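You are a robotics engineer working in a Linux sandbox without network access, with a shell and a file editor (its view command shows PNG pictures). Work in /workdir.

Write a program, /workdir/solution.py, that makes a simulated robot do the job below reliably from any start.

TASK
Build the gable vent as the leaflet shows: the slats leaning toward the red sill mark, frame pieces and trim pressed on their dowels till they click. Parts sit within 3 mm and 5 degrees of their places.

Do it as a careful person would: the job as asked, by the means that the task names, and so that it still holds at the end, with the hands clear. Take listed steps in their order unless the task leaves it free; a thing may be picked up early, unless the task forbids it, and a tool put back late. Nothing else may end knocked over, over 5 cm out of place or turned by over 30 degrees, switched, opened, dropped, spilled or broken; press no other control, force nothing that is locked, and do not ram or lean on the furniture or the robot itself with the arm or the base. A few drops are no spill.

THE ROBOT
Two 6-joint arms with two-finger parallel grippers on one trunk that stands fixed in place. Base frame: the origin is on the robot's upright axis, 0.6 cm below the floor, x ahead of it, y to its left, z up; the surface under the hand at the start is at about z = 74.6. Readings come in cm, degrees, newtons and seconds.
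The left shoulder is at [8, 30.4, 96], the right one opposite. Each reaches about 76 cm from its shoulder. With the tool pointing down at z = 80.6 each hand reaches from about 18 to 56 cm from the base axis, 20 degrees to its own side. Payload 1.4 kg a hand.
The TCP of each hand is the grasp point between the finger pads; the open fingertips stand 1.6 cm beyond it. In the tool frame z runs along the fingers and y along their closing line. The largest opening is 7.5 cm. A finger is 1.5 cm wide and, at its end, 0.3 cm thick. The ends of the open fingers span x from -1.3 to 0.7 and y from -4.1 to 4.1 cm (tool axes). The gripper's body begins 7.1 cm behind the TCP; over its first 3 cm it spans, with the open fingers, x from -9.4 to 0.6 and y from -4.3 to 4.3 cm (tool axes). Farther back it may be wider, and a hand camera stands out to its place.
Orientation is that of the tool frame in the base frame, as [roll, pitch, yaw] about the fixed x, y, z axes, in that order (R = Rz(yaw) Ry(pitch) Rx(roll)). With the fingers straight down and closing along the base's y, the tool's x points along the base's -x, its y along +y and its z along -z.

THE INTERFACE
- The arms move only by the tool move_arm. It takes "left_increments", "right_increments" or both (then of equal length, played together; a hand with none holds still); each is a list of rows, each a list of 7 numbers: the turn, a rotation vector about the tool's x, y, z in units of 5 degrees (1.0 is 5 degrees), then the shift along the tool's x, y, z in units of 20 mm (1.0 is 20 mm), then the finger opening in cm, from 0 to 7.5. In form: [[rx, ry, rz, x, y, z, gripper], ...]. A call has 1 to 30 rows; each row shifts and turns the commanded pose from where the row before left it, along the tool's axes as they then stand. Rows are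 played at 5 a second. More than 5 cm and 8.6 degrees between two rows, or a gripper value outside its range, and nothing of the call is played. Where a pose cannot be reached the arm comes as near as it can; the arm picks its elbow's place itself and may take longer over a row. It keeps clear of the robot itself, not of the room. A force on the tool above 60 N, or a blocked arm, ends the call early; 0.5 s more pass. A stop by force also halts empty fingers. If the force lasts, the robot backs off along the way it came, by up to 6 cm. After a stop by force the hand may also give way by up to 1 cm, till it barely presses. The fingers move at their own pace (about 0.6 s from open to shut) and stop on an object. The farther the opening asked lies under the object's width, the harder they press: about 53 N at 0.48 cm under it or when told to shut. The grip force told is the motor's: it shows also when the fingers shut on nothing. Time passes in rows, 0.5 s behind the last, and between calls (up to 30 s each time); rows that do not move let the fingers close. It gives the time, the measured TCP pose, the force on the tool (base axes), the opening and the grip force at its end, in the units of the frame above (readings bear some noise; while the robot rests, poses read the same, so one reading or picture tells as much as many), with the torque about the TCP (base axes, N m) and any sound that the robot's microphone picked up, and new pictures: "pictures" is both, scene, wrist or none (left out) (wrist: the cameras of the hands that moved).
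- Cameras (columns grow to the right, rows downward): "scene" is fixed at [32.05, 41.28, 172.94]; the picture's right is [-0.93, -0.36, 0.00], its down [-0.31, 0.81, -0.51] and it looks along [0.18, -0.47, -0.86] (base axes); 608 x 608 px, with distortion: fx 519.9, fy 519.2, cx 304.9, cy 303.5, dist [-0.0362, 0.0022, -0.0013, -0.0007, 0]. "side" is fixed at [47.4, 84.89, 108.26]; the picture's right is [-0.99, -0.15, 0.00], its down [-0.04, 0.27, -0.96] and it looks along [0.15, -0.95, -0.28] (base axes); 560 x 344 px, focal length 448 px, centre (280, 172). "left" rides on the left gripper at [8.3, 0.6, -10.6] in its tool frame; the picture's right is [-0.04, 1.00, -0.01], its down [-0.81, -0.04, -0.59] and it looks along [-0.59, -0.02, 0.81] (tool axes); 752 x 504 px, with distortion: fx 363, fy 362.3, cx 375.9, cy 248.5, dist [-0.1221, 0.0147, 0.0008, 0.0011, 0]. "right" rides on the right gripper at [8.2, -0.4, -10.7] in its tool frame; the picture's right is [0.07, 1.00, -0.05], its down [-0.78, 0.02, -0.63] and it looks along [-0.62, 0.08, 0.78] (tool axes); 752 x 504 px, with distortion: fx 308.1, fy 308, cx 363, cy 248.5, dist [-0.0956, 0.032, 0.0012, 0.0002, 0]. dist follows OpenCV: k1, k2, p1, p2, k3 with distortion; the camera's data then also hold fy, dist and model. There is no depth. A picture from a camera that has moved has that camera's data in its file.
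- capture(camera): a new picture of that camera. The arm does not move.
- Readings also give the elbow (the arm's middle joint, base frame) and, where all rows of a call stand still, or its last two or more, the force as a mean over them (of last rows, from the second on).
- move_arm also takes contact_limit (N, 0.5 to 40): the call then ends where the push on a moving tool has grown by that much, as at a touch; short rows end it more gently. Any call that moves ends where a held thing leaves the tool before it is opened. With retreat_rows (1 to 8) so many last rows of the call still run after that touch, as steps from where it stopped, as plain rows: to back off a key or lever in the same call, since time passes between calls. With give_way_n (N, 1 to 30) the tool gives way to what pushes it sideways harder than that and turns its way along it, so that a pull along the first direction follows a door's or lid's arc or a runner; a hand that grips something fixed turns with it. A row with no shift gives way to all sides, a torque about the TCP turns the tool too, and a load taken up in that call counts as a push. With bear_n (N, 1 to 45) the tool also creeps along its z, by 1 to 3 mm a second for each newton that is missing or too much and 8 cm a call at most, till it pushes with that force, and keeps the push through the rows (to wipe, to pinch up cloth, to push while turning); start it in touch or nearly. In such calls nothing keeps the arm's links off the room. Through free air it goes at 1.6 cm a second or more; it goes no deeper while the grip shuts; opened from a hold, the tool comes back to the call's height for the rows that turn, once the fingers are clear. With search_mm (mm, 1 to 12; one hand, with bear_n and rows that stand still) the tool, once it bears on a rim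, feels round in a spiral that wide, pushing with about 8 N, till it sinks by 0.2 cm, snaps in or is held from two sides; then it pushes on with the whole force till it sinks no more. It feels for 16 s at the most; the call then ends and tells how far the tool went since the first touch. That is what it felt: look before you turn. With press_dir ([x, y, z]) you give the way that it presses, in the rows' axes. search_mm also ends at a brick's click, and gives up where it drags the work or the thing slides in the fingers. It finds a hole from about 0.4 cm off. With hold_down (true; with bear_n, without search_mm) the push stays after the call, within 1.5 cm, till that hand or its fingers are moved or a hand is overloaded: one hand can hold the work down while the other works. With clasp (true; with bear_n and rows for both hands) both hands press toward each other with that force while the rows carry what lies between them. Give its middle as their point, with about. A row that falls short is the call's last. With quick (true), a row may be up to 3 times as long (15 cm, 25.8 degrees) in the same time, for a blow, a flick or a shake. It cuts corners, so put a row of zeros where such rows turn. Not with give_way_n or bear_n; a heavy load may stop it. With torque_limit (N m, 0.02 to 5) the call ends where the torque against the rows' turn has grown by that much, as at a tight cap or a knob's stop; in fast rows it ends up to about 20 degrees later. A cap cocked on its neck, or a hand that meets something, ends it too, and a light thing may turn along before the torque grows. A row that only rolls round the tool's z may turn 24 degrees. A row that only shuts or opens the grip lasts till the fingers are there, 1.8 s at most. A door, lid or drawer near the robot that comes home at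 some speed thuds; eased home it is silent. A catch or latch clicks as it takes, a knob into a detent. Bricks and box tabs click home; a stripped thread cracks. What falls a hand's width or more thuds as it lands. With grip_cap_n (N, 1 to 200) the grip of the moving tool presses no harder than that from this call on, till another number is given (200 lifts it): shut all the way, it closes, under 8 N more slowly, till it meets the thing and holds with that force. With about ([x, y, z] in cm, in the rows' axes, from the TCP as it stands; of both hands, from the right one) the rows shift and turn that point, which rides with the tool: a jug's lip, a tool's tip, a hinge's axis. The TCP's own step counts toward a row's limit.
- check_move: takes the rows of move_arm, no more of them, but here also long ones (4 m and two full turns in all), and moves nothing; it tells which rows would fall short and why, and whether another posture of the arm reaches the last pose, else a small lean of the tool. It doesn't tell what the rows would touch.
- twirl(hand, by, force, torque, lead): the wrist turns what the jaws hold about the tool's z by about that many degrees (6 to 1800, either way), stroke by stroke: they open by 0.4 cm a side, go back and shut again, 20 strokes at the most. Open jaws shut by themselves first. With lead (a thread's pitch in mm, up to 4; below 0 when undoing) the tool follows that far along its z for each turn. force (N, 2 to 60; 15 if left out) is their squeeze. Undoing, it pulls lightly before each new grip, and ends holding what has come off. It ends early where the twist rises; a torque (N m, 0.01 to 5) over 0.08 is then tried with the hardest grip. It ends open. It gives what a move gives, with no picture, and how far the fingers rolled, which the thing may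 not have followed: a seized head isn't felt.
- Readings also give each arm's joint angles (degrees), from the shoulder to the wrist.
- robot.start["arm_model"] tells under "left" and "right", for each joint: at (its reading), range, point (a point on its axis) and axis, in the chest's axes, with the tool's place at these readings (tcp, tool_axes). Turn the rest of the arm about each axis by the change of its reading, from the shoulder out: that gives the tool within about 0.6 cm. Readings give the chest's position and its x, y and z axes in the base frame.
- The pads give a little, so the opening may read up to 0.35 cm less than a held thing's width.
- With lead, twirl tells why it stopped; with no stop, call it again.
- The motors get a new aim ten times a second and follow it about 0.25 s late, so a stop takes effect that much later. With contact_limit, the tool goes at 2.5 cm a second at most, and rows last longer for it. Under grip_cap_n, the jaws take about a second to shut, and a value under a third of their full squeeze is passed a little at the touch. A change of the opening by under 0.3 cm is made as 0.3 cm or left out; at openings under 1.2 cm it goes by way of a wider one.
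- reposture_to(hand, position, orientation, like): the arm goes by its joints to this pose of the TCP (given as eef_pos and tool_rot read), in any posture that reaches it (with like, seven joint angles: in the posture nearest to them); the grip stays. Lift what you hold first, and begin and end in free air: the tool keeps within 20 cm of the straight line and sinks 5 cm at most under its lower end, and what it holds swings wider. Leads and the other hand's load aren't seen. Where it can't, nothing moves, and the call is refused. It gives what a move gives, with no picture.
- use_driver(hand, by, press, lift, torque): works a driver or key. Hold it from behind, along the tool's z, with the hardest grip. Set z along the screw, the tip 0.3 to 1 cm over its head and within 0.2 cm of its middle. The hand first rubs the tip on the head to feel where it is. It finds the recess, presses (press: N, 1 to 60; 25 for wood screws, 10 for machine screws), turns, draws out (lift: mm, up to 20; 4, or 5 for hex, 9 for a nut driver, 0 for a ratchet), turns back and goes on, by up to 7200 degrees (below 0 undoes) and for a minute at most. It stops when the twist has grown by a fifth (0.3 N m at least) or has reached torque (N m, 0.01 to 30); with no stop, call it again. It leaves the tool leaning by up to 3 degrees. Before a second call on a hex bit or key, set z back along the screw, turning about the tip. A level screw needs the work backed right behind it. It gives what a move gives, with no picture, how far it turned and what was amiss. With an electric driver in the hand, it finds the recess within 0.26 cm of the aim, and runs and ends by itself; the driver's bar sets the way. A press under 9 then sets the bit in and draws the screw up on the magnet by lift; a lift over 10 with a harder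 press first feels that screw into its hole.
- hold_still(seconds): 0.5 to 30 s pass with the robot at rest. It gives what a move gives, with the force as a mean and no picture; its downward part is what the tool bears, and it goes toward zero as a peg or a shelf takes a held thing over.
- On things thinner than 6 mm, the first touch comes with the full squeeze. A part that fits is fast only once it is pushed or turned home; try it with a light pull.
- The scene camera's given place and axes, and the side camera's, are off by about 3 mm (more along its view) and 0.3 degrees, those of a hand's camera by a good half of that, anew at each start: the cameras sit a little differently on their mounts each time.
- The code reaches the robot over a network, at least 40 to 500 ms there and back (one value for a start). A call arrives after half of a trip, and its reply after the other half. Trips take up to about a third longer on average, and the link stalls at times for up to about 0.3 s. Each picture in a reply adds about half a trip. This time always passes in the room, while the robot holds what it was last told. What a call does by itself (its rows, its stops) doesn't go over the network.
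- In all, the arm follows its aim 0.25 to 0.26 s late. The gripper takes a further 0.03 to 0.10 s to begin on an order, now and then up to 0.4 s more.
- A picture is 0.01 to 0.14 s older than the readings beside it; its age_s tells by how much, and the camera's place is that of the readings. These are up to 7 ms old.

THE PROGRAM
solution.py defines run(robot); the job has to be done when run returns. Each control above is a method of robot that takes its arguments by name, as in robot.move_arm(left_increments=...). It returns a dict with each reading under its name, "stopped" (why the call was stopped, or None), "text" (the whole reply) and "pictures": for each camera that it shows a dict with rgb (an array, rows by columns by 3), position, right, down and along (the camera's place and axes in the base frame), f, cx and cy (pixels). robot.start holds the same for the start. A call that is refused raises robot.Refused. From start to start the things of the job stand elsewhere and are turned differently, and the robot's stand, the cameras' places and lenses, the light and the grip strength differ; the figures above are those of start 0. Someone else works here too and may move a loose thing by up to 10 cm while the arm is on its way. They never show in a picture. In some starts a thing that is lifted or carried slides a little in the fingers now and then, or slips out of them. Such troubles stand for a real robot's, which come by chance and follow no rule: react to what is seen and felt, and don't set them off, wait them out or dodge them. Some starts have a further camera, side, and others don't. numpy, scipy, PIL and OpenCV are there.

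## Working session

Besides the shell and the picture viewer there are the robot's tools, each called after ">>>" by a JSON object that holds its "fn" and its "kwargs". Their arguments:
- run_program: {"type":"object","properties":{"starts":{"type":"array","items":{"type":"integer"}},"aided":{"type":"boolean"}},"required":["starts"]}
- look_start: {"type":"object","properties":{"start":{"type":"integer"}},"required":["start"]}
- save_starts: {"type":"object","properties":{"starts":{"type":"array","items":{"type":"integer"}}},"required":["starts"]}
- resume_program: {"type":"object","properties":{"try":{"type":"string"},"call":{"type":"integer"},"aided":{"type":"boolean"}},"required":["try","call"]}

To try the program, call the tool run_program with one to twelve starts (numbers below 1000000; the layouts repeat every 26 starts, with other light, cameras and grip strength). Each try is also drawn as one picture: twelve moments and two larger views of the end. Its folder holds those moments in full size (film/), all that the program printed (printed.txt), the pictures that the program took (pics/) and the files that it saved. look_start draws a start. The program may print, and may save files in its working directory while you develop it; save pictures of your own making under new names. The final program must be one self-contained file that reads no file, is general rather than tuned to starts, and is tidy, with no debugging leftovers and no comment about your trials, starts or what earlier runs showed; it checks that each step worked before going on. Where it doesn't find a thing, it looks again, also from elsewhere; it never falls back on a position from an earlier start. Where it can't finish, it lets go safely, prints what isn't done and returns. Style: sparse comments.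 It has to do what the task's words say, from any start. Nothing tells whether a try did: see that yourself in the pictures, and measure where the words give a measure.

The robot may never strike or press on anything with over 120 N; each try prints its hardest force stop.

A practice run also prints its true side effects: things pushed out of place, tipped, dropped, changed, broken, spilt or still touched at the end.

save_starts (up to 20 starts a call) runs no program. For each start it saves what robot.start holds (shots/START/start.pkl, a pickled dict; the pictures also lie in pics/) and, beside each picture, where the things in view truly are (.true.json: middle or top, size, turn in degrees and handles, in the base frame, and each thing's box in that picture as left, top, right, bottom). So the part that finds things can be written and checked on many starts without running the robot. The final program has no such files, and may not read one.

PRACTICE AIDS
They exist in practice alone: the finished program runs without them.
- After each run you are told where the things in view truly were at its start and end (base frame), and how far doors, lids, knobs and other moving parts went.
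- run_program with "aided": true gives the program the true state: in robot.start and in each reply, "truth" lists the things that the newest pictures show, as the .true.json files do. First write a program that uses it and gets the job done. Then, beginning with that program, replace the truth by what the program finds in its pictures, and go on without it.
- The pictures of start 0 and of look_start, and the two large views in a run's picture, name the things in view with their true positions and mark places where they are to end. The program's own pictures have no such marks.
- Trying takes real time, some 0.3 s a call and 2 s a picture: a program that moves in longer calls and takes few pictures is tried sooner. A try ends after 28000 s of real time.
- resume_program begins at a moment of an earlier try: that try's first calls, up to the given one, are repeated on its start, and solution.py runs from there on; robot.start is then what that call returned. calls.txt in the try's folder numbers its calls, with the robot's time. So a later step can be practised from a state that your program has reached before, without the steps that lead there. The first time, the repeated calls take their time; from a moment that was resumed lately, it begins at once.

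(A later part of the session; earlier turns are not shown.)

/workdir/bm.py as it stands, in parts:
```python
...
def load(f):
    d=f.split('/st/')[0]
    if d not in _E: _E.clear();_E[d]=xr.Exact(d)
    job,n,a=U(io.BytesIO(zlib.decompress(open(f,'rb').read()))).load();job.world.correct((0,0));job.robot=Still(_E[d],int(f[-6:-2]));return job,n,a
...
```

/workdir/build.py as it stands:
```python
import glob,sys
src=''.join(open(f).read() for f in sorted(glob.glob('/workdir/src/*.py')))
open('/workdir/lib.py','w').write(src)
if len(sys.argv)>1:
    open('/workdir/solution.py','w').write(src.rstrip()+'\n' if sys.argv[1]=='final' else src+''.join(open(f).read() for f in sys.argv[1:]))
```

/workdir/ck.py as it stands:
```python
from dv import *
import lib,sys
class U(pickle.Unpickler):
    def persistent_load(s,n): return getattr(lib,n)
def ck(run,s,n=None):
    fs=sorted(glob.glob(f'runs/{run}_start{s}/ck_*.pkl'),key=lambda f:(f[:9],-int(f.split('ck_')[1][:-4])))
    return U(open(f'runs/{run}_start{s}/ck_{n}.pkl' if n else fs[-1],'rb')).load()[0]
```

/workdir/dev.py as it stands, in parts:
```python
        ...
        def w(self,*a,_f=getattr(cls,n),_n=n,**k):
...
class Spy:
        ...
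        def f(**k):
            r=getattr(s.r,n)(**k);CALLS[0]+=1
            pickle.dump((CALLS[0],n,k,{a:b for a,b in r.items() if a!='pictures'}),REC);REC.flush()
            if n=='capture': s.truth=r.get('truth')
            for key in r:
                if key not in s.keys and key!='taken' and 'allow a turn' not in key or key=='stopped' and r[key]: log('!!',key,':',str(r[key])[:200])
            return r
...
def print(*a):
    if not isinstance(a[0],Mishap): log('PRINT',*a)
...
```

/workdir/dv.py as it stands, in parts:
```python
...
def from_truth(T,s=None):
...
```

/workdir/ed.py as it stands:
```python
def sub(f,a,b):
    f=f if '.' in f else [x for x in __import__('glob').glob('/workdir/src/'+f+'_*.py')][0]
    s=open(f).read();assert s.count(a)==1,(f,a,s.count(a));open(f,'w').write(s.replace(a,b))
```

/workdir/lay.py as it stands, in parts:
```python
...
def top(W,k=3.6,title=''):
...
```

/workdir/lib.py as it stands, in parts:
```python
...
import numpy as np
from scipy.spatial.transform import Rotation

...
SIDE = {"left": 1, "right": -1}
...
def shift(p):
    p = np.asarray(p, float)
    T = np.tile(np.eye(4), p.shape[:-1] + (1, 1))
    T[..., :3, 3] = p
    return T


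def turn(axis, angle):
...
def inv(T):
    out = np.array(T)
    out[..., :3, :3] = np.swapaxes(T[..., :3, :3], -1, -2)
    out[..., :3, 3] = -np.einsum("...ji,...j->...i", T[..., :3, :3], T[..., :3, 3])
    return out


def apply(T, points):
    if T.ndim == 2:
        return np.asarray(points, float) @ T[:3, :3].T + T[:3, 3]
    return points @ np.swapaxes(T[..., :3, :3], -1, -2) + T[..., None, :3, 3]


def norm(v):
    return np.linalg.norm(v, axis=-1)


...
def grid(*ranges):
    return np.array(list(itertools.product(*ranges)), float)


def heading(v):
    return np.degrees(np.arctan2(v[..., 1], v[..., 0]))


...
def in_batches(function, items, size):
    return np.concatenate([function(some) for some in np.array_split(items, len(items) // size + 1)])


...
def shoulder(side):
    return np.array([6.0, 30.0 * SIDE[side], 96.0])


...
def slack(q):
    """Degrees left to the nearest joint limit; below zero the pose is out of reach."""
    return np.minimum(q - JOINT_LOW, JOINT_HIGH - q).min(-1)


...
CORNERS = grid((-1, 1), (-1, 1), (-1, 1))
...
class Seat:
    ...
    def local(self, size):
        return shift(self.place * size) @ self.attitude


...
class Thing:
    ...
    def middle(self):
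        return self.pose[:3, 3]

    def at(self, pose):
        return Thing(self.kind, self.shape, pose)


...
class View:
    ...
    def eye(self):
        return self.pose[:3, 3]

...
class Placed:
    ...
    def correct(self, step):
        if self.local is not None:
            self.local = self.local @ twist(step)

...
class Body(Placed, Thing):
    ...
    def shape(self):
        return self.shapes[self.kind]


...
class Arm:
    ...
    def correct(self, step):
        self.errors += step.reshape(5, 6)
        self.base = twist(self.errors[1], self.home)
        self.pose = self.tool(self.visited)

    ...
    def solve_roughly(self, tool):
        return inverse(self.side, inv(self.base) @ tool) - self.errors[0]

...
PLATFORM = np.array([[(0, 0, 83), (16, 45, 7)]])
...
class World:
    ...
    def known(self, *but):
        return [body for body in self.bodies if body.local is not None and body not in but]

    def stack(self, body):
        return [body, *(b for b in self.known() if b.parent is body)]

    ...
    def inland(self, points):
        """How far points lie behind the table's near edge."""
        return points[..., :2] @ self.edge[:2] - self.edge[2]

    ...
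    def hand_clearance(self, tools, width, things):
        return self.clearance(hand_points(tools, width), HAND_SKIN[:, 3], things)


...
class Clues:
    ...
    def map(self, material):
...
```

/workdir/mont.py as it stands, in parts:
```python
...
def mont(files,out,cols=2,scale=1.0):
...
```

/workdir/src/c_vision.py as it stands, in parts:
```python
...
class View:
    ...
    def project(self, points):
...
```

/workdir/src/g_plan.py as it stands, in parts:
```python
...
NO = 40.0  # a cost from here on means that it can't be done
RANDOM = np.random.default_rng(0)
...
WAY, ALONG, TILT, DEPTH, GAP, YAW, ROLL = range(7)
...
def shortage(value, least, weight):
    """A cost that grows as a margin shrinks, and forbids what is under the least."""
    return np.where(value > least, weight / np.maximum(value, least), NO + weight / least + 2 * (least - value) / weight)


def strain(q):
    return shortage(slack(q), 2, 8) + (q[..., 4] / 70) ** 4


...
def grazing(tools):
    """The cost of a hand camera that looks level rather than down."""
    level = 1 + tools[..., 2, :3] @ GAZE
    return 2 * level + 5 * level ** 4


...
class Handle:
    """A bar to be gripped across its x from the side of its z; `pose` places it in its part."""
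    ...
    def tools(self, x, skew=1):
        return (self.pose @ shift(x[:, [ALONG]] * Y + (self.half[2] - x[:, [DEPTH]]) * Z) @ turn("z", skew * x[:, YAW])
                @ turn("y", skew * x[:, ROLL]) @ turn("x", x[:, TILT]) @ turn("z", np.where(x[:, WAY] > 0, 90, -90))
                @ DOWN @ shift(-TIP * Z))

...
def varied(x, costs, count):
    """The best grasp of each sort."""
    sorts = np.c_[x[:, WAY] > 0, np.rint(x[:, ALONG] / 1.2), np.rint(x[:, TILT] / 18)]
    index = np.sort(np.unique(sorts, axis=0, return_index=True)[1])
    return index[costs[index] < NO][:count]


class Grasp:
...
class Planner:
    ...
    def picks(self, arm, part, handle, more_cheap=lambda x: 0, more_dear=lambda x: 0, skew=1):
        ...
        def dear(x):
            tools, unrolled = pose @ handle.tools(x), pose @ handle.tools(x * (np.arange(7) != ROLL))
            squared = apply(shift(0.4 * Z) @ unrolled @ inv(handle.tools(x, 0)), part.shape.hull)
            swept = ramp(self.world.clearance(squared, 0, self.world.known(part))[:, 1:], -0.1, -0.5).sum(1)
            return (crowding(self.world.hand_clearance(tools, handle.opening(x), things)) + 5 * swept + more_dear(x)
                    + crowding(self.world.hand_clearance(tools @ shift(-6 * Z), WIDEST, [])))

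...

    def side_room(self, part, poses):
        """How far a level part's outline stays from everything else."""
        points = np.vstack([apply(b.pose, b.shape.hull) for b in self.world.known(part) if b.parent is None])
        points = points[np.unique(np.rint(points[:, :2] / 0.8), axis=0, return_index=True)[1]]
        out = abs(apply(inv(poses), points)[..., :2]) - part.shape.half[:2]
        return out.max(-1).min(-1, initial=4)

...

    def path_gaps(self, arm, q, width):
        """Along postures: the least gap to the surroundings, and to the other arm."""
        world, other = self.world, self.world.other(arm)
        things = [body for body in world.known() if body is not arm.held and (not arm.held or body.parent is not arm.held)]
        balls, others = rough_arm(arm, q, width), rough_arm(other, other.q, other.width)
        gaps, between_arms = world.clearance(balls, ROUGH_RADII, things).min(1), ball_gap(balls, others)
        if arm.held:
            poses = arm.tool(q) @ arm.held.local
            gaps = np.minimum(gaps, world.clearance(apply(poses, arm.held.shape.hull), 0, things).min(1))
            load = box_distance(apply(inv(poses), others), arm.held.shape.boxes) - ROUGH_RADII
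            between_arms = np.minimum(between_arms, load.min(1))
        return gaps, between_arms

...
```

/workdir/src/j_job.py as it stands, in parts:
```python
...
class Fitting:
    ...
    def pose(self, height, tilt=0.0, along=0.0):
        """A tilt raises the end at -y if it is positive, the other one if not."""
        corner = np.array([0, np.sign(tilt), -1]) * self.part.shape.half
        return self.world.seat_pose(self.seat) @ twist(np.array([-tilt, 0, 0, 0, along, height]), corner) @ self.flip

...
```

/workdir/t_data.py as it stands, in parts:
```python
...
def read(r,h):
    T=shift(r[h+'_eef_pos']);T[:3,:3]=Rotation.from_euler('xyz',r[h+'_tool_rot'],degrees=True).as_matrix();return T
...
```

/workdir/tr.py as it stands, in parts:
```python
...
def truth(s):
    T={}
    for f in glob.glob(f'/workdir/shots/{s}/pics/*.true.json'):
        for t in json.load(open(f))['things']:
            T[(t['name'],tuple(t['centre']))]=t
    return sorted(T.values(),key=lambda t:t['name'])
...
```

View /workdir/v/m.png

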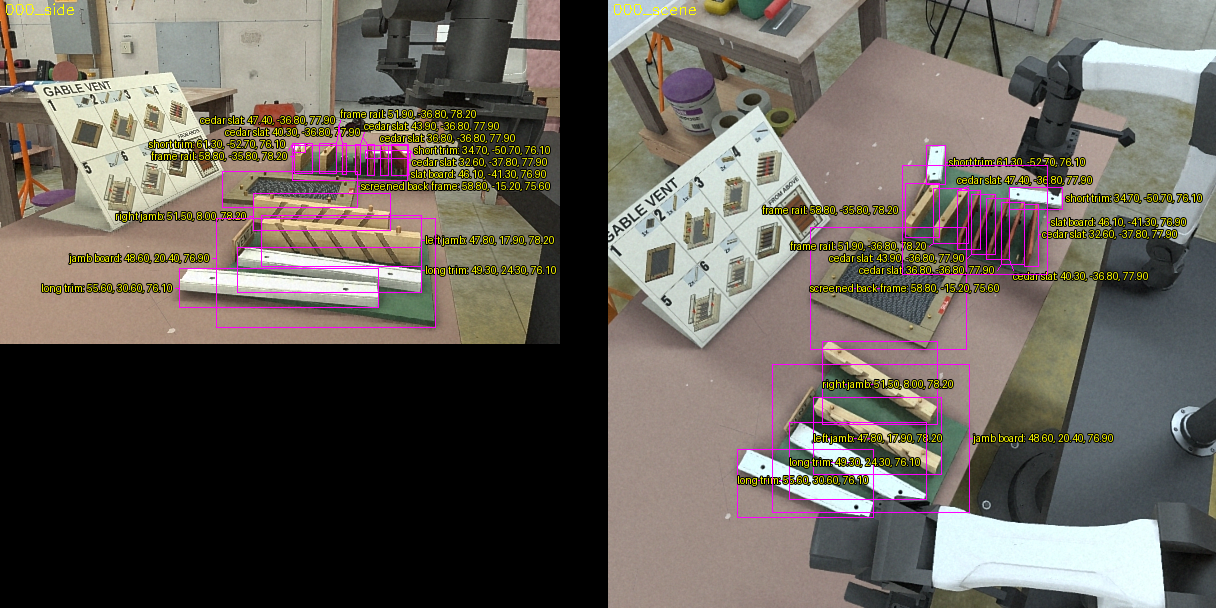

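```bash
cd /workdir && cat > /tmp/e.py <<'E'
from ed import sub
sub('e','''PLATFORM = np.array([[(0, 0, 83), (16, 45, 7)]])''','''# The robot's platform, mast and shoulders, as boxes.
TRUNK = np.array([[(0, 0, 83), (16, 45, 7)], [(0, 0, 130), (4, 4, 45)], *([shoulder(side), (6.5, 6, 6)] for side in SIDE)])''')
sub('e','points[close], PLATFORM)','points[close], TRUNK)')
sub('d','(14, 20, 26.4)','(20, 26.4)')
E
PYTHONPATH=. python3 /tmp/e.py; python3 build.py; cat lay.py dv.py tr.py
```

```text
from dv import *
from tr import truth
def top(W,k=3.6,title=''):
    im=np.full((int(75*k),int(125*k),3),255,np.uint8)
    px=lambda p:np.rint(np.c_[(60-p[:,1])*k,(88-p[:,0])*k]).astype(np.int32)
    for h in SIDE:
        for r in (48,61): cv2.circle(im,tuple(px(shoulder(h)[None])[0].tolist()),int(r*k),(200,200,200),1)
    for t in sorted(W,key=lambda t:t.middle[2]):
        col={'left jamb':(255,0,0),'right jamb':(0,0,255),'rail':(255,0,255),'slat':(0,60,160),'frame':(120,120,0),'board':(0,200,0)}.get(t.kind,(90,90,90))
        h=t.shape.half.copy()
        if getattr(t,'tilt',0)>45: h=h[[2,1,0]]
        cv2.polylines(im,[cv2.convexHull(px(apply(t.pose,grid((-1,1),(-1,1),(-1,1))*h)))],True,col,2 if getattr(t,'tilt',0) else 1)
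        if t.kind in('frame','left jamb','right jamb'): cv2.circle(im,tuple(px(apply(t.pose,[[0,-h[1],0]]))[0].tolist()),4,(0,0,255),-1)
    cv2.putText(im,title,(4,16),0,.6,(0,0,0),1)
    return im
if __name__=='__main__':
    mont([top(from_truth(truth(s))[0],title=str(s)) for s in range(26)],'v/m.png',4)
    print({t['name'] for s in range(26) for t in truth(s)})
import os;os.environ['OPENBLAS_NUM_THREADS']='1'
import json,pickle,glob,time
from lib import *
from scipy.optimize import least_squares
from mont import mont
np.set_printoptions(precision=2,suppress=True,linewidth=170)
def pic(f):
    c=json.load(open(f+'.json'));c['rgb']=cv2.imread(f+'.png')[...,::-1].copy();return c
def load(f): return View(pic(f))
def draw(v,things,others=(),k=1,crop=False,sp=5,mask=True):
    im=v.rgb[...,::-1].copy()
    if mask: im[v.blocked>0]=im[v.blocked>0]//2+np.uint8([70,0,0])
    im=cv2.resize(im,None,fx=k,fy=k,interpolation=cv2.INTER_CUBIC);al=[]
    for i,t in enumerate(things):
        uv=(v.project(outline(v,t,[o for o in (*things,*others) if o is not t],sp/k)[0])+.5)*k-.5;al+=list(uv)
        col={'left jamb':(255,0,0),'right jamb':(0,0,255),'rail':(255,0,255),'slat':(0,255,0),'frame':(255,255,0),'board':(0,255,255),'sign':(0,255,255)}.get(t.kind,(255,100,0))
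        for p in uv: cv2.circle(im,tuple(np.rint(p*16).astype(int)),12,col,-1,cv2.LINE_AA,4)
    if crop and al:
        a=np.maximum(np.min(al,0)-20,0).astype(int);b=(np.max(al,0)+20).astype(int);im=im[a[1]:b[1],a[0]:b[0]]
    return im
NAMES={'screened back frame':'frame','cedar slat':'slat','frame rail':'rail','slat board':'board','jamb board':'board'}
def from_truth(T,s=None):
    if s is None: s=[t for t in T if t['name'][:3]=='scr'][0]['size'][1]/28
    S={k:v.scaled(s) for k,v in SHAPES.items()};out=[]
    for t in T:
        k=NAMES.get(t['name'],t['name'])
        if k not in S: continue
        P=shift(t['centre'])@turn('z',t['yaw']+(90 if k in('rail','slat','short trim') else 0))
        if t['tilt']<45:
            if k in('frame','rail','left jamb','right jamb'): P=P@shift((0,0,-.51*s))
            if k=='board': P=P@shift((0,0,-1.95*s))@turn('z',180*(P[0,1]<0))
        th=Thing(k,S[k],P);th.tilt=t['tilt'];out.append(th)
    return out,s
def rec(d):
    f=open(d+'/rec.pkl','rb');out=[]
    while 1:
        try: out.append(pickle.load(f))
        except Exception: return out
import json,glob,pickle,numpy as np
def truth(s):
    T={}
    for f in glob.glob(f'/workdir/shots/{s}/pics/*.true.json'):
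        for t in json.load(open(f))['things']:
            T[(t['name'],tuple(t['centre']))]=t
    return sorted(T.values(),key=lambda t:t['name'])
if __name__=='__main__':
  for s in range(32):
    T=truth(s); st=pickle.load(open(f'shots/{s}/start.pkl','rb'))
    o=f"{s} n={len(T)} cam={np.round(st['pictures']['scene']['position']).astype(int)} {'S' if 'side' in st['pictures'] else ''}"
    for t in T:
        if t['name'].startswith('scre'): o+=f" FR {t['centre']} y{t['yaw']:.0f} {t['size']}"
    for t in T:
        if 'jamb' in t['name'] and 'board' not in t['name'] or 'rail' in t['name']: o+=f" |{t['name'][0]} {t['centre'][0]:.0f},{t['centre'][1]:.0f} y{t['yaw']:.0f}"+(f" T{t['tilt']}" if t['tilt'] else '')
    print(o)
```

```bash
cd /workdir && python3 -c "
from lay import *
mont([top(from_truth(truth(s))[0],title=str(s)) for s in range(26)],'v/m.png',4)"
```

```text
(no output)
```

View /workdir/v/m.png

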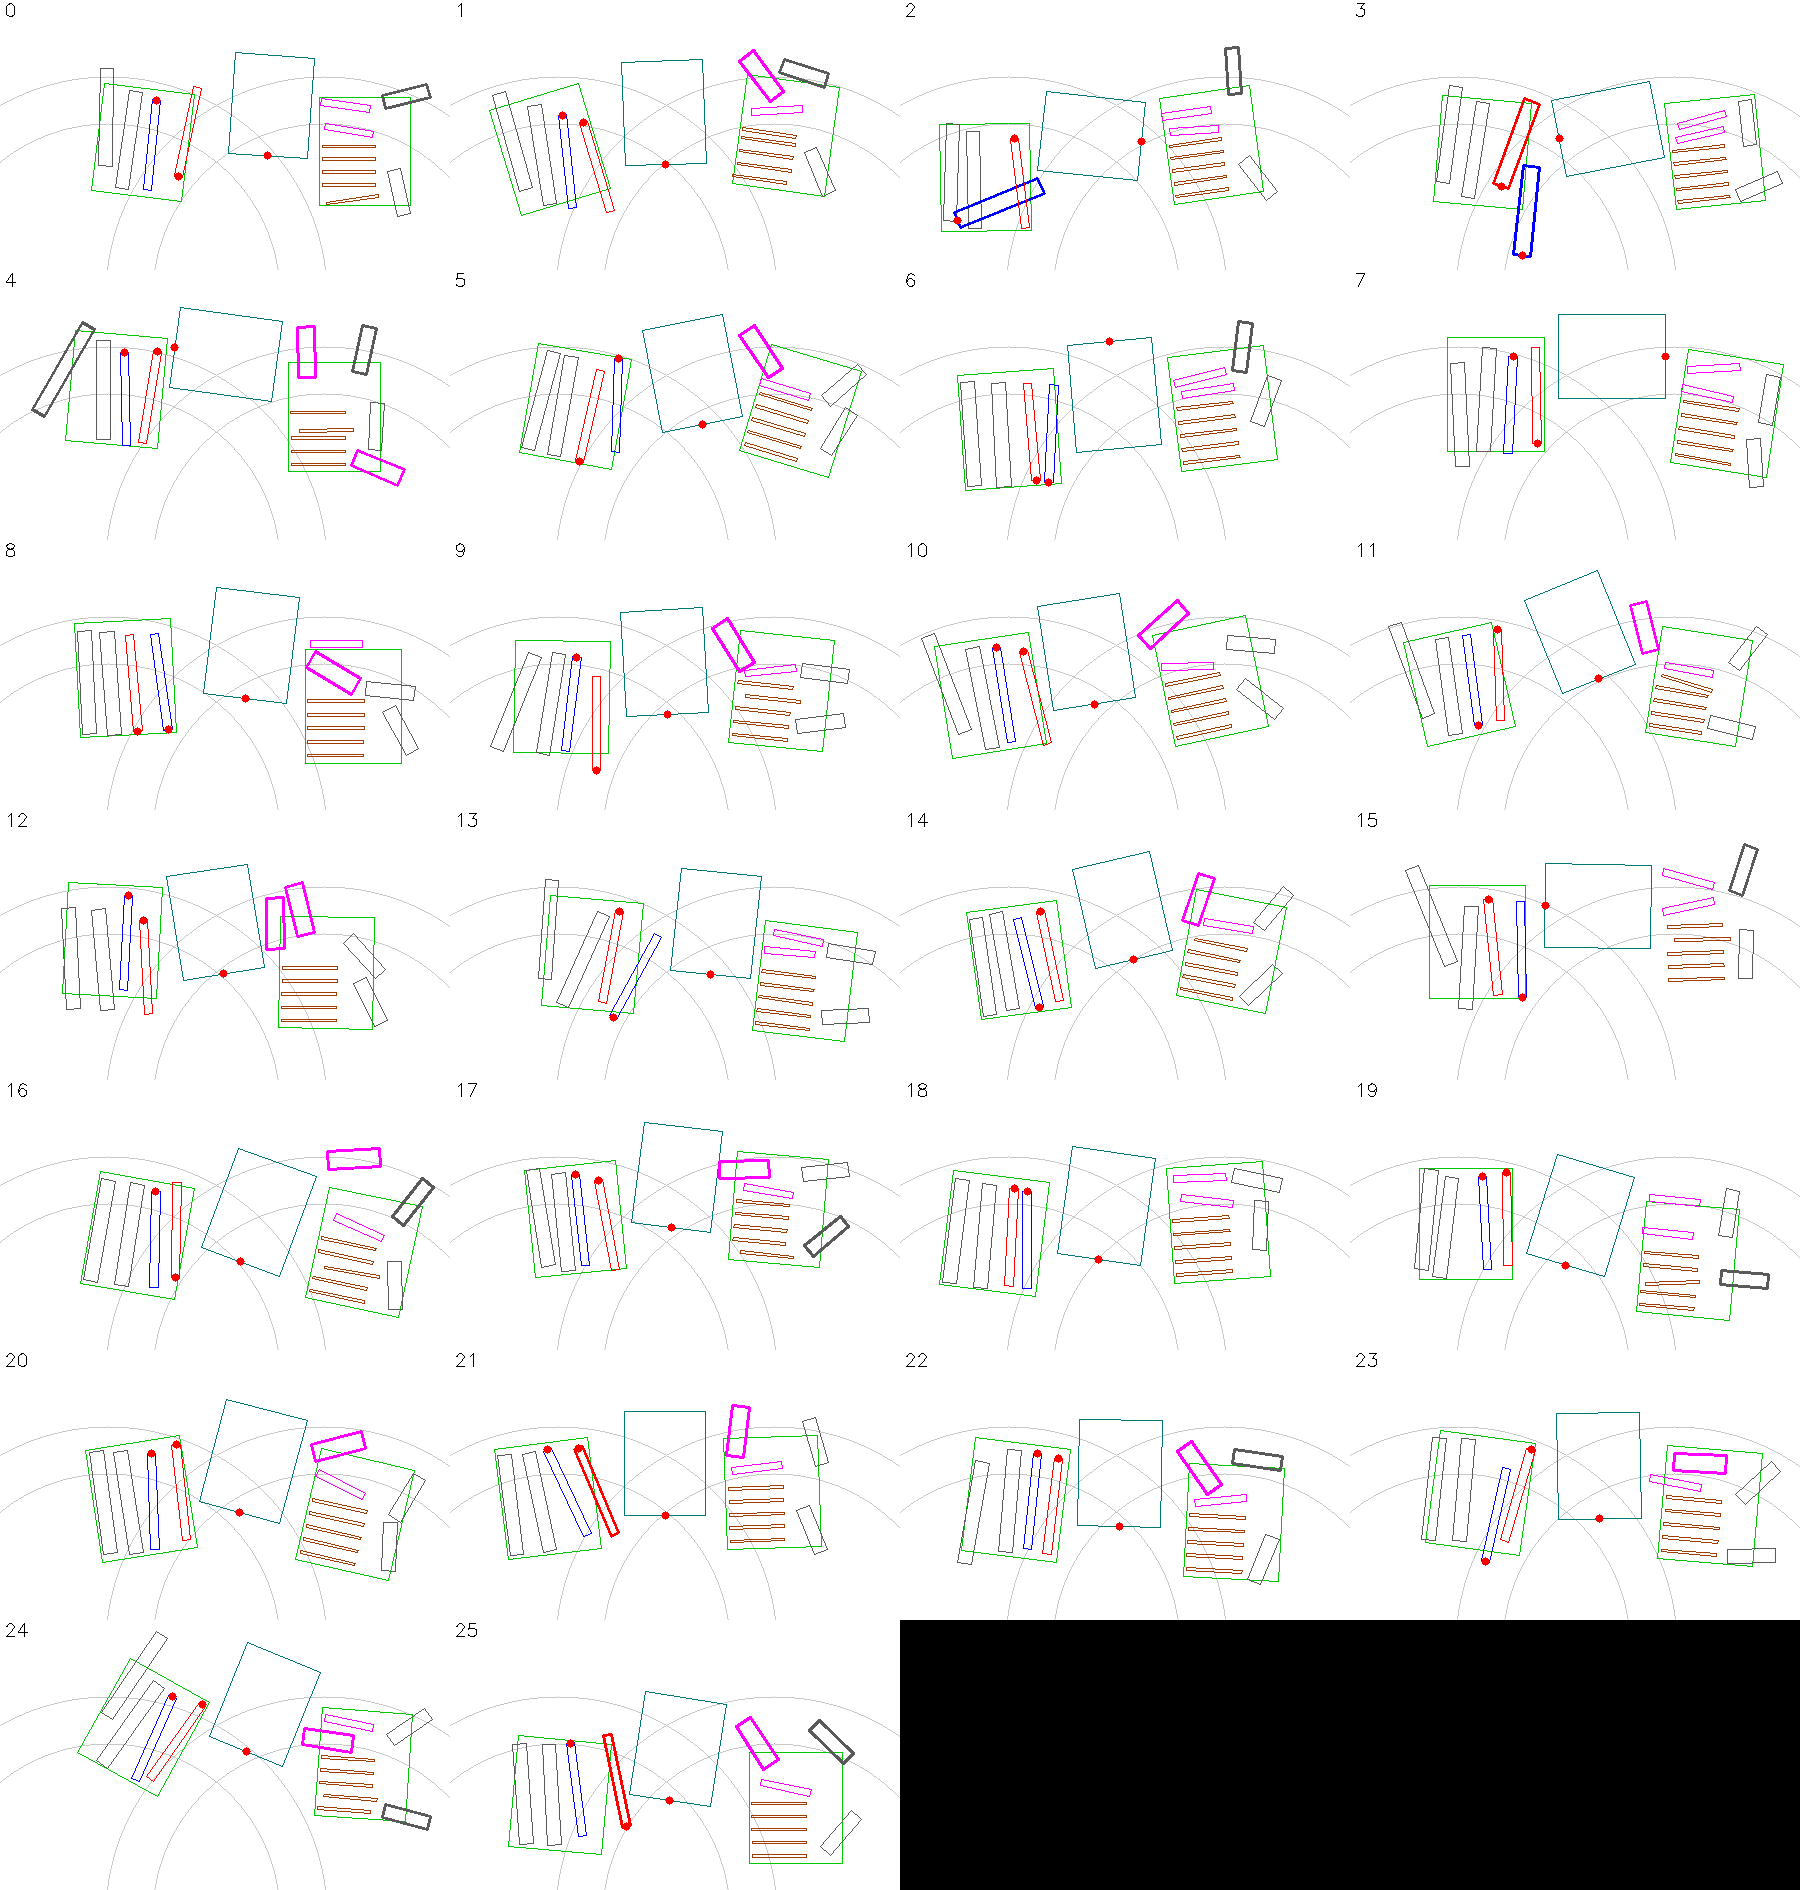

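```bash
cd /workdir && python3 -c "
from lay import *
print({t['name'] for s in range(26) for t in truth(s)})
ims=[]
for s in range(26):
    v=load(f'shots/{s}/pics/'+sorted(os.listdir(f'shots/{s}/pics'))[0][:3]+'_scene');W,sz=from_truth(truth(s));f=[t for t in W if t.kind=='frame'][0]
    k=2.2;yy,xx=np.mgrid[:int(110*k),:int(130*k)];P=np.stack([120-yy/k,65-xx/k,0*xx+f.middle[2]-.55],-1)
    im=cv2.remap(v.rgb[...,::-1].copy(),np.float32(v.project(P)),None,1)
    far=max(apply(t.pose,t.shape.hull)[:,0].max() for t in W);im[int((120-far)*k)]=(0,0,255);im[int((120-far-10)*k),::3]=(0,255,255)
    cv2.putText(im,str(s),(4,16),0,.6,(255,0,0),2);ims.append(im)
mont(ims,'v/m.png',6)"
```

```text
{'short trim', 'long trim', 'screened back frame', 'cedar slat', 'slat board', 'left jamb', 'frame rail', 'right jamb', 'jamb board'}
```

View /workdir/v/m.png

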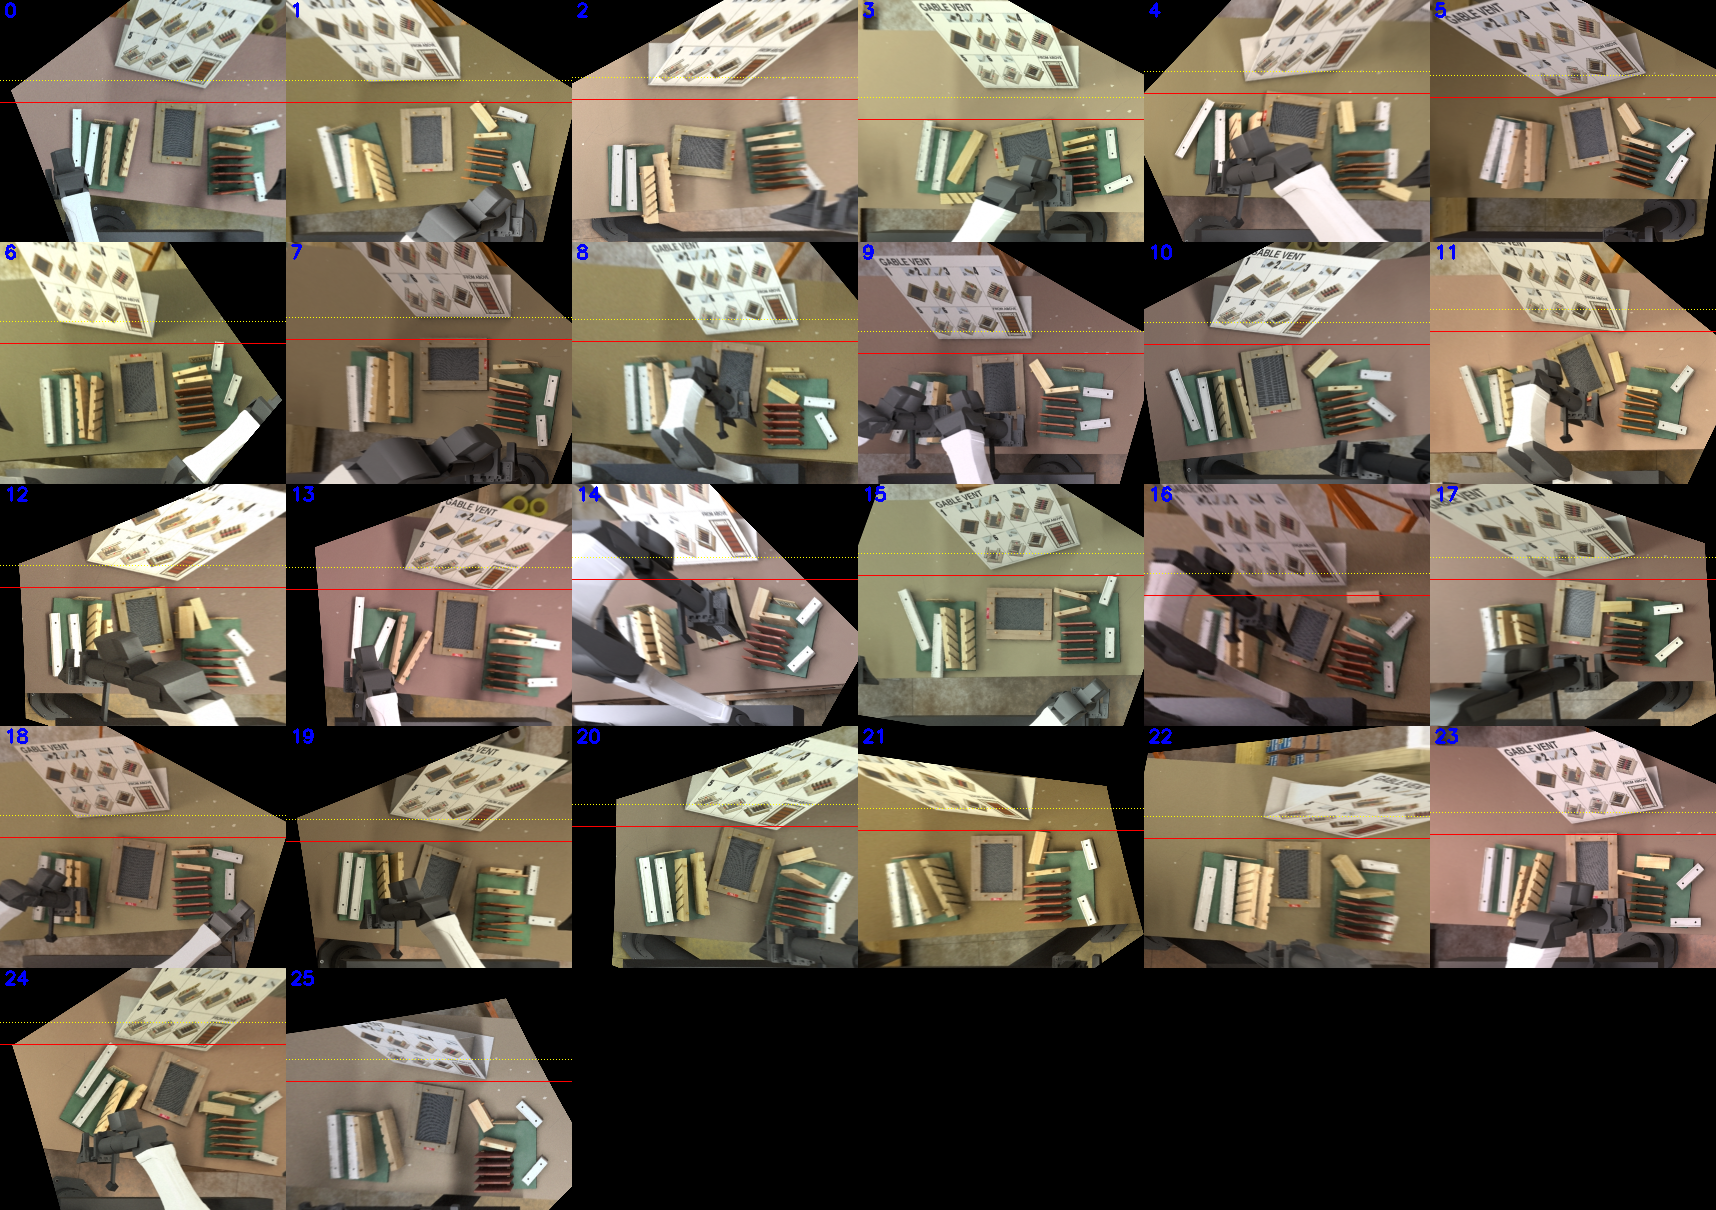

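```bash
cd /workdir && cat > /tmp/e.py <<'E'
from ed import sub
s=open('src/g_plan.py').read();a=s.index('    def side_room');b=s.index('    def path_gaps')
s=s[:a]+'''    def side_room(self, poses):
        """How far the frame's outline stays from all that lies on the table."""
        frame = self.world.frame
        points = np.vstack([apply(b.pose, b.shape.hull) for b in self.world.known(frame) if b.parent is None] + [0 * Z])
        points = points[np.unique(np.rint(points[:, :2]), axis=0, return_index=True)[1]]

        def room(some):
            out = abs(apply(inv(some), points[abs(points[:, 1]) < 40]))
            return np.maximum(out[..., 0] - frame.shape.half[0], out[..., 1] - frame.shape.half[1]).min(-1, initial=4)
        return in_batches(room, poses, 300)

    def spot_cost(self, poses, seats):
        """How hard it is to reach the seats with the frame at these poses."""
        world, total = self.world, 0
        x = np.zeros((18, 7))
        x[:, [WAY, TILT, DEPTH]] = grid((-1, 1), range(-48, 49, 12), [1])
        for seat in seats:
            parts = [p for p in world.known() if p.kind == seat.kind and not p.fixed]
            grips = seat.local(world.size) @ Handle(np.eye(4), world.shapes[seat.kind].half).tools(x)
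            costs = []
            for arm in world.arms.values():
                far_side = sum(p.middle[1] * SIDE[arm.side] for p in parts) < 0
                reach = strain(arm.solve_roughly(shift(4 * Z) @ poses[:, None] @ grips))
                costs.append((reach + (x[:, TILT] / 35) ** 2 + grazing(grips)).min(1) + 3 * far_side)
            middles = apply(poses, world.size * seat.place[None])[:, 0, :2]
            stretch = np.min([norm(middles - shoulder(side)[:2]) for side in SIDE], 0) * (seat.kind != "slat")
            total = total + np.min(costs, 0) / 2 + (np.maximum(stretch - 50, 0) / 3.5) ** 2
        return total

    def frame_way(self, seats):
        """Poses that lead the frame between its neighbours to a clearly better spot; none if there is no such spot."""
        world, frame = self.world, self.world.frame

        def unpack(cells):
            moves = (cells - start) * (2, 1, 7.5)
            return shift(frame.middle + moves * (1, 1, 0)) @ turn("z", heading(frame.pose[:2, 0]) + moves[:, 2])

        start, size = np.array([22, 30, 28]), (31, 61, 57)
        cells = grid(*(range(1, n - 1) for n in size)).astype(int)
        places = frame.middle[:2] + (cells - start)[:, :2] * (2, 1)
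        cells = cells[(world.inland(places) > 5) & (abs(places[:, 1]) < max(abs(frame.middle[1]) + 2, 22))]
        corners = apply(unpack(cells), CORNERS[::2] * frame.shape.half)[..., 0]
        cells = cells[(corners.max(1) < world.farthest) & (corners.min(1) > 15)]
        room = self.side_room(unpack(cells))
        toll, length = np.full((2, *size), 1e6)
        toll[tuple(cells.T)] = 3 * np.maximum(1.5 - room, 0) ** 2 + 1e6 * (room < -2.2)
        steps = grid(*[(-1, 0, 1)] * 3).astype(int)
        length[tuple(start)], strides = 0, norm(steps * (2, 1, 2))
        for _ in range(70):
            length = np.minimum(length, grey_erosion(length, structure=-strides.reshape(3, 3, 3)) + toll)
        costs = (length[tuple(cells.T)] / 50 + shortage(room, 0.5, 3)
                 + shortage(world.inland(apply(unpack(cells), frame.shape.dowels)).min(1), 0.8, 3))
        index = RANDOM.permutation(np.flatnonzero((costs < NO) & (unpack(cells)[:, 0, 3] < 58)))[:4000]
        if not len(index):
            return []
        costs = costs[index] + in_batches(lambda poses: self.spot_cost(poses, seats), unpack(cells[index]), 500)
        if costs.min() > self.spot_cost(frame.pose[None], seats)[0]:
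            return []
        way = [cells[index[costs.argmin()]]]
        while (way[-1] != start).any():
            way.append(way[-1] + steps[np.argmin(length[tuple((way[-1] + steps).T)] + strides)])
        way = np.array(way[::-1], float)
        for _ in range(2):
            way[1:-1] = (way[:-2] + way[1:-1] + way[2:]) / 3
        return unpack(way)

    def frame_grasp(self, way):
        """The grasp on the frame or a piece of it that goes farthest along a way, and that part of the way."""
        world, frame = self.world, self.world.frame
        handles = [Handle(shift(centre) @ turn("z", 90 * (half[0] > half[1])), np.r_[np.sort(half[:2]), half[2]])
                   for centre, half in frame.shape.boxes[1:]]
        handles += [Handle(part.local, part.shape.half) for part in world.parts if part.fixed and part.kind != "slat"]
        things, options = world.known(*world.stack(frame)), []
        for handle, arm in itertools.product(handles, [arm for arm in world.arms.values() if not arm.held]):
            def reached(poses, grips):
                return np.all([slack(arm.solve_roughly(shift(up * Z) @ poses @ grips)) > 3 for up in (0, 3)], 0)

            def undone(good):
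                left = 1 - np.cumprod(good, 0).mean(0)
                return 20 * left + 5 * (left > 0)

            some = way[np.linspace(1, len(way) - 1, 5).astype(int), None]
            x, costs = self.picks(arm, frame, handle, lambda x: undone(reached(some, handle.tools(x))), skew=0)
            for k in varied(x, costs, 15):
                grasp = Grasp(arm, handle, x[k], costs[k])
                good = reached(way, grasp.tool) & (world.hand_clearance(way @ grasp.tool, grasp.opening, things).min(1) > 0.05)
                cost = grasp.cost - undone(reached(some[:, 0], grasp.tool)) + undone(good)
                options.append((cost, grasp, way[:np.cumprod(good).sum()]))
        return min((o for o in options if len(o[2]) > 1), key=lambda o: o[0], default=(NO, None, []))[1:]

'''+s[b:]
open('src/g_plan.py','w').write(s)
sub('a','from scipy.spatial','from scipy.ndimage import grey_erosion\nfrom scipy.spatial')
sub('g','+ 5 * swept +','+ 5 * skew * swept +')
E
PYTHONPATH=. python3 /tmp/e.py; python3 build.py; cat > fm.py <<'E'
from ck import *
import lay
def sim(a):
    run,s=a;f=min(glob.glob(f'runs/{run}_start{s}/ck_*.pkl'),key=lambda f:int(f.split('ck_')[1][:-4]));job=U(open(f,'rb')).load()[0];w=job.world;w.correct((0,0));P=job.planner=lib.Planner(w);o=f'{s}:';ims=[];ghost=[]
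    for k in range(6):
        t=time.process_time();way=P.frame_way(job.seats);t1=time.process_time()
        o+=f' ({w.frame.middle[0]:.0f},{w.frame.middle[1]:.0f},{heading(w.frame.pose[:2,0]):.0f})c{P.spot_cost(w.frame.pose[None],job.seats)[0]:.0f}'
        if not len(way): break
        g,part=P.frame_grasp(way)
        if not g: o+=' NOGRASP';break
        o+=f' [{g.arm.side[0]} c{g.cost:.0f} {len(part)}/{len(way)} room{P.side_room(part).min():.1f} {t1-t:.0f}+{time.process_time()-t1:.0f}s]'
        ghost+=[w.frame.at(p) for p in part[::3]];w.frame.local=part[-1]
    return o,lay.top(w.known()+ghost,title=str(s))
if __name__=='__main__':
    import multiprocessing as mp
    R=mp.Pool(2).map(sim,[(sys.argv[1],s) for s in sys.argv[2:]]);print('\n'.join(r[0] for r in R));mont([r[1] for r in R],'v/m.png',4)
E
python3 fm.py 026 0 1 2 3 4 5 6 7 2>&1 | tail -12
```

```text
Still running in the background as job /tmp/bash_jobs.1000/3d31eb9c13cb (pid 7210).
```

View /workdir/v/m.png

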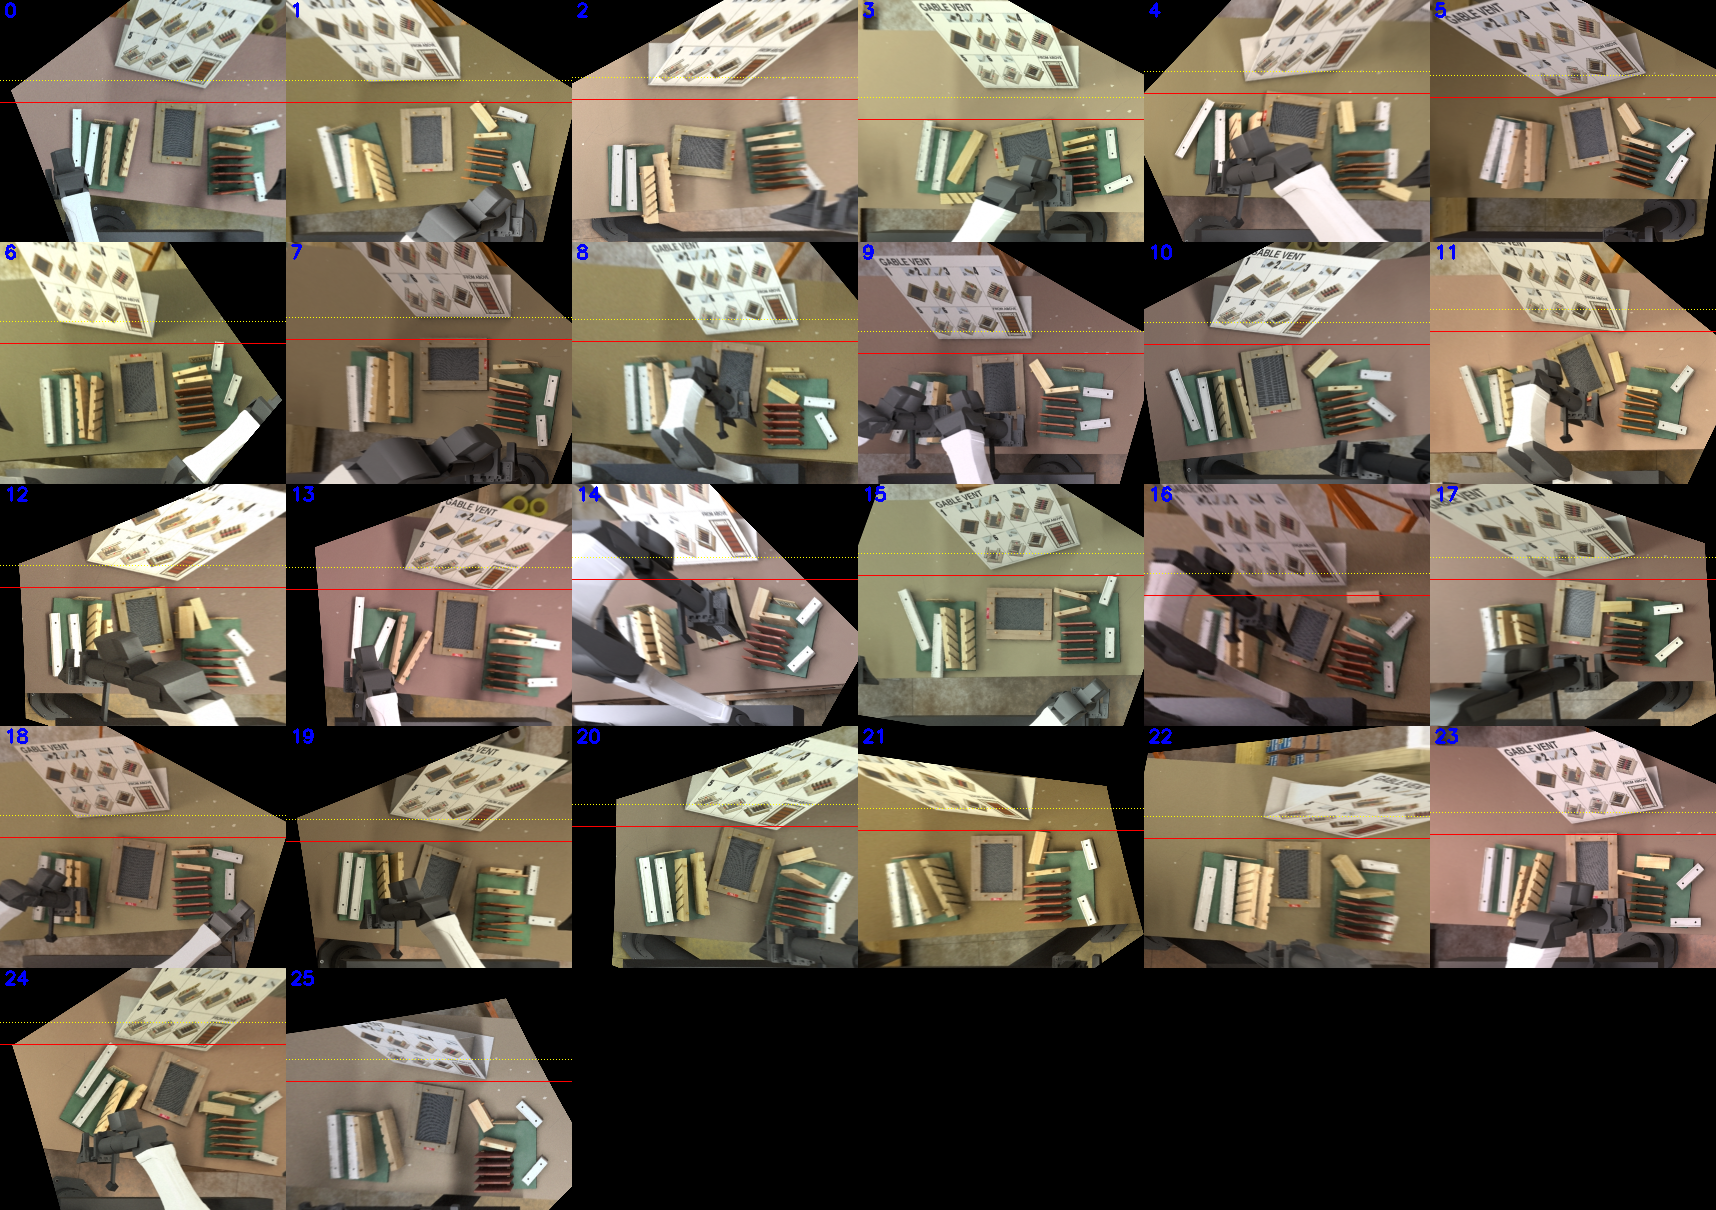

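```bash
cd /workdir && kill -- -$(cat /tmp/bash_jobs.1000/3d31eb9c13cb/pid); sed -i 's/steps).T)\] + strides)/steps).T)] + 0.99 * strides)/' src/g_plan.py; python3 build.py; timeout 300 python3 fm.py 026 0 1 2 3 4 5 6 7 2>&1 | tail -12
```

```text
0: (59,-15,-94)c130 [r c6 14/14 room0.8 1+2s] (39,-9,-12)c7
1: (57,0,-88)c145 [l c8 15/15 room1.3 1+2s] (39,-2,9)c7
2: (50,7,-6)c69 [l c5 7/7 room1.7 1+2s] (38,5,-6)c6
3: (52,-12,-169)c76 [r c5 15/15 room0.5 0+2s] (40,-15,-87)c8
4: (65,-3,172)c245 [r c18 29/35 room0.2 1+2s] (37,-1,44)c8
5: (60,-7,-79)c163 [r c5 14/14 room-0.0 1+2s] (42,-4,-12)c7
6: (54,1,95)c228 [l c5 20/20 room-1.6 0+2s] (38,0,5)c7
7: (64,-13,0)c200 [r c5 11/11 room1.9 1+2s] (44,-12,0)c9
```

```bash
cd /workdir && cat > /tmp/a.py <<'E'
from ck import *
job=ck('026',1,sorted(int(f.split('ck_')[1][:-4]) for f in glob.glob('runs/026_start1/ck_*'))[0]);w=job.world;P=lib.Planner(w);print(w.edge)
for x in(36,40,44,48):
  for y in(-12,0,8):
    th=np.arange(-180,91,22.5);print(x,y,P.spot_cost(shift((x,y,w.frame.middle[2]))@turn('z',th),job.seats).round().astype(int))
E
PYTHONPATH=. python3 /tmp/a.py; ./lb 026 | grep -A3 -E 'start(1|2|7)$' | cut -c1-420
```

```text
== /workdir/runs/026_start1
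 40:su<r5 55:leja<l14<r7..p! 121:rija<r12..p! 179:hera<r5...p! 238:sira<r14<l6...p! 311:sl5<r2.. 347:sl4<r2.. 383:sl3<r2.. 421:sl2<r3.. 457:sl1<r6.. 493:letr<l4..p! 545:ritr<l5..p! 594:hetr<r6..p! 647:sitr<r24
  663 TRACE False [0. 0. 0. 0. 0. 0.] |
  663 MISHAP the short trim isn't where it should be |
--
== /workdir/runs/026_start2
 40:su<l5 53:leja<l16<r9..p! 123:rija<l3..p! 175:hera<r4...p! 246:sira<r3...p! 304:sl5<r2.. 339:sl4<r2.. 374:sl3<r2.. 410:sl2<r3.. 446:sl1<r6.. 481:letr<l4.!. 516:ritr<l4.!. 553:hetr<r5....!. 632:sitr<r9.!.
  675 PRINT The vent is built. |
  675 END 1413s 128cpu MB 273 |
--
== /workdir/runs/026_start7
 40:su<r5 54:leja<l3..p! 105:rija<r8...p! 173:hera<r4...p! 230:sira<r3....p! 300:sl5<r2.. 339:sl4<r2
  354 TRACE True [ 0.75 -1.13 -0.43 -0.07 -0.9 -1.13] |.. 380:sl3<r2
  395 TRACE True [-0.78 -0.16 -0.14 0. -0.03 -0.31] |.. 421:sl2<r3Traceback (most recent call last):
  File "/tmp/a.py", line 1, in <module>
    from ck import *
  File "/workdir/ck.py", line 1, in <module>
    from dv import *
  File "/workdir/dv.py", line 3, in <module>
    from lib import *
  File "/workdir/lib.py", line 6, in <module>
    import cv2
ModuleNotFoundError: No module named 'cv2'
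```

```bash
cd /workdir && python3 - < /tmp/a.py
```

```text
[ 1.    0.08 27.6 ]
36 -12 [11  8  7  8  6  8  8  7  9  7  8 11  9]
36 0 [13 10  7  6  7  5  9  5  6  6  7 10 12]
36 8 [14 13  9  8  9  8  8  7  7  7  8 12 18]
40 -12 [12  9  8  9  8  8  8  9  9  9 10 12 35]
40 0 [15 10  8  7 11 10 11  6  8  7  9 12 16]
40 8 [16 15 11 10  9  9  8  8  9  9 10 16 42]
44 -12 [13 11  9 10 10 19 10 10  9 11 12 15 64]
44 0 [22 14  9 13 19 14 12 14 15 11 10 22 49]
44 8 [17 16 17 16 13 11  9 13  9 11 17 27 71]
48 -12 [ 17  19  15  16  64  28  24  16  13  18  19  45 148]
48 0 [ 30  23  17  24  78  26  19  21  23  19  20  56 136]
48 8 [ 21  22  28  30  69  22  20  21  14  18  30  65 154]
```

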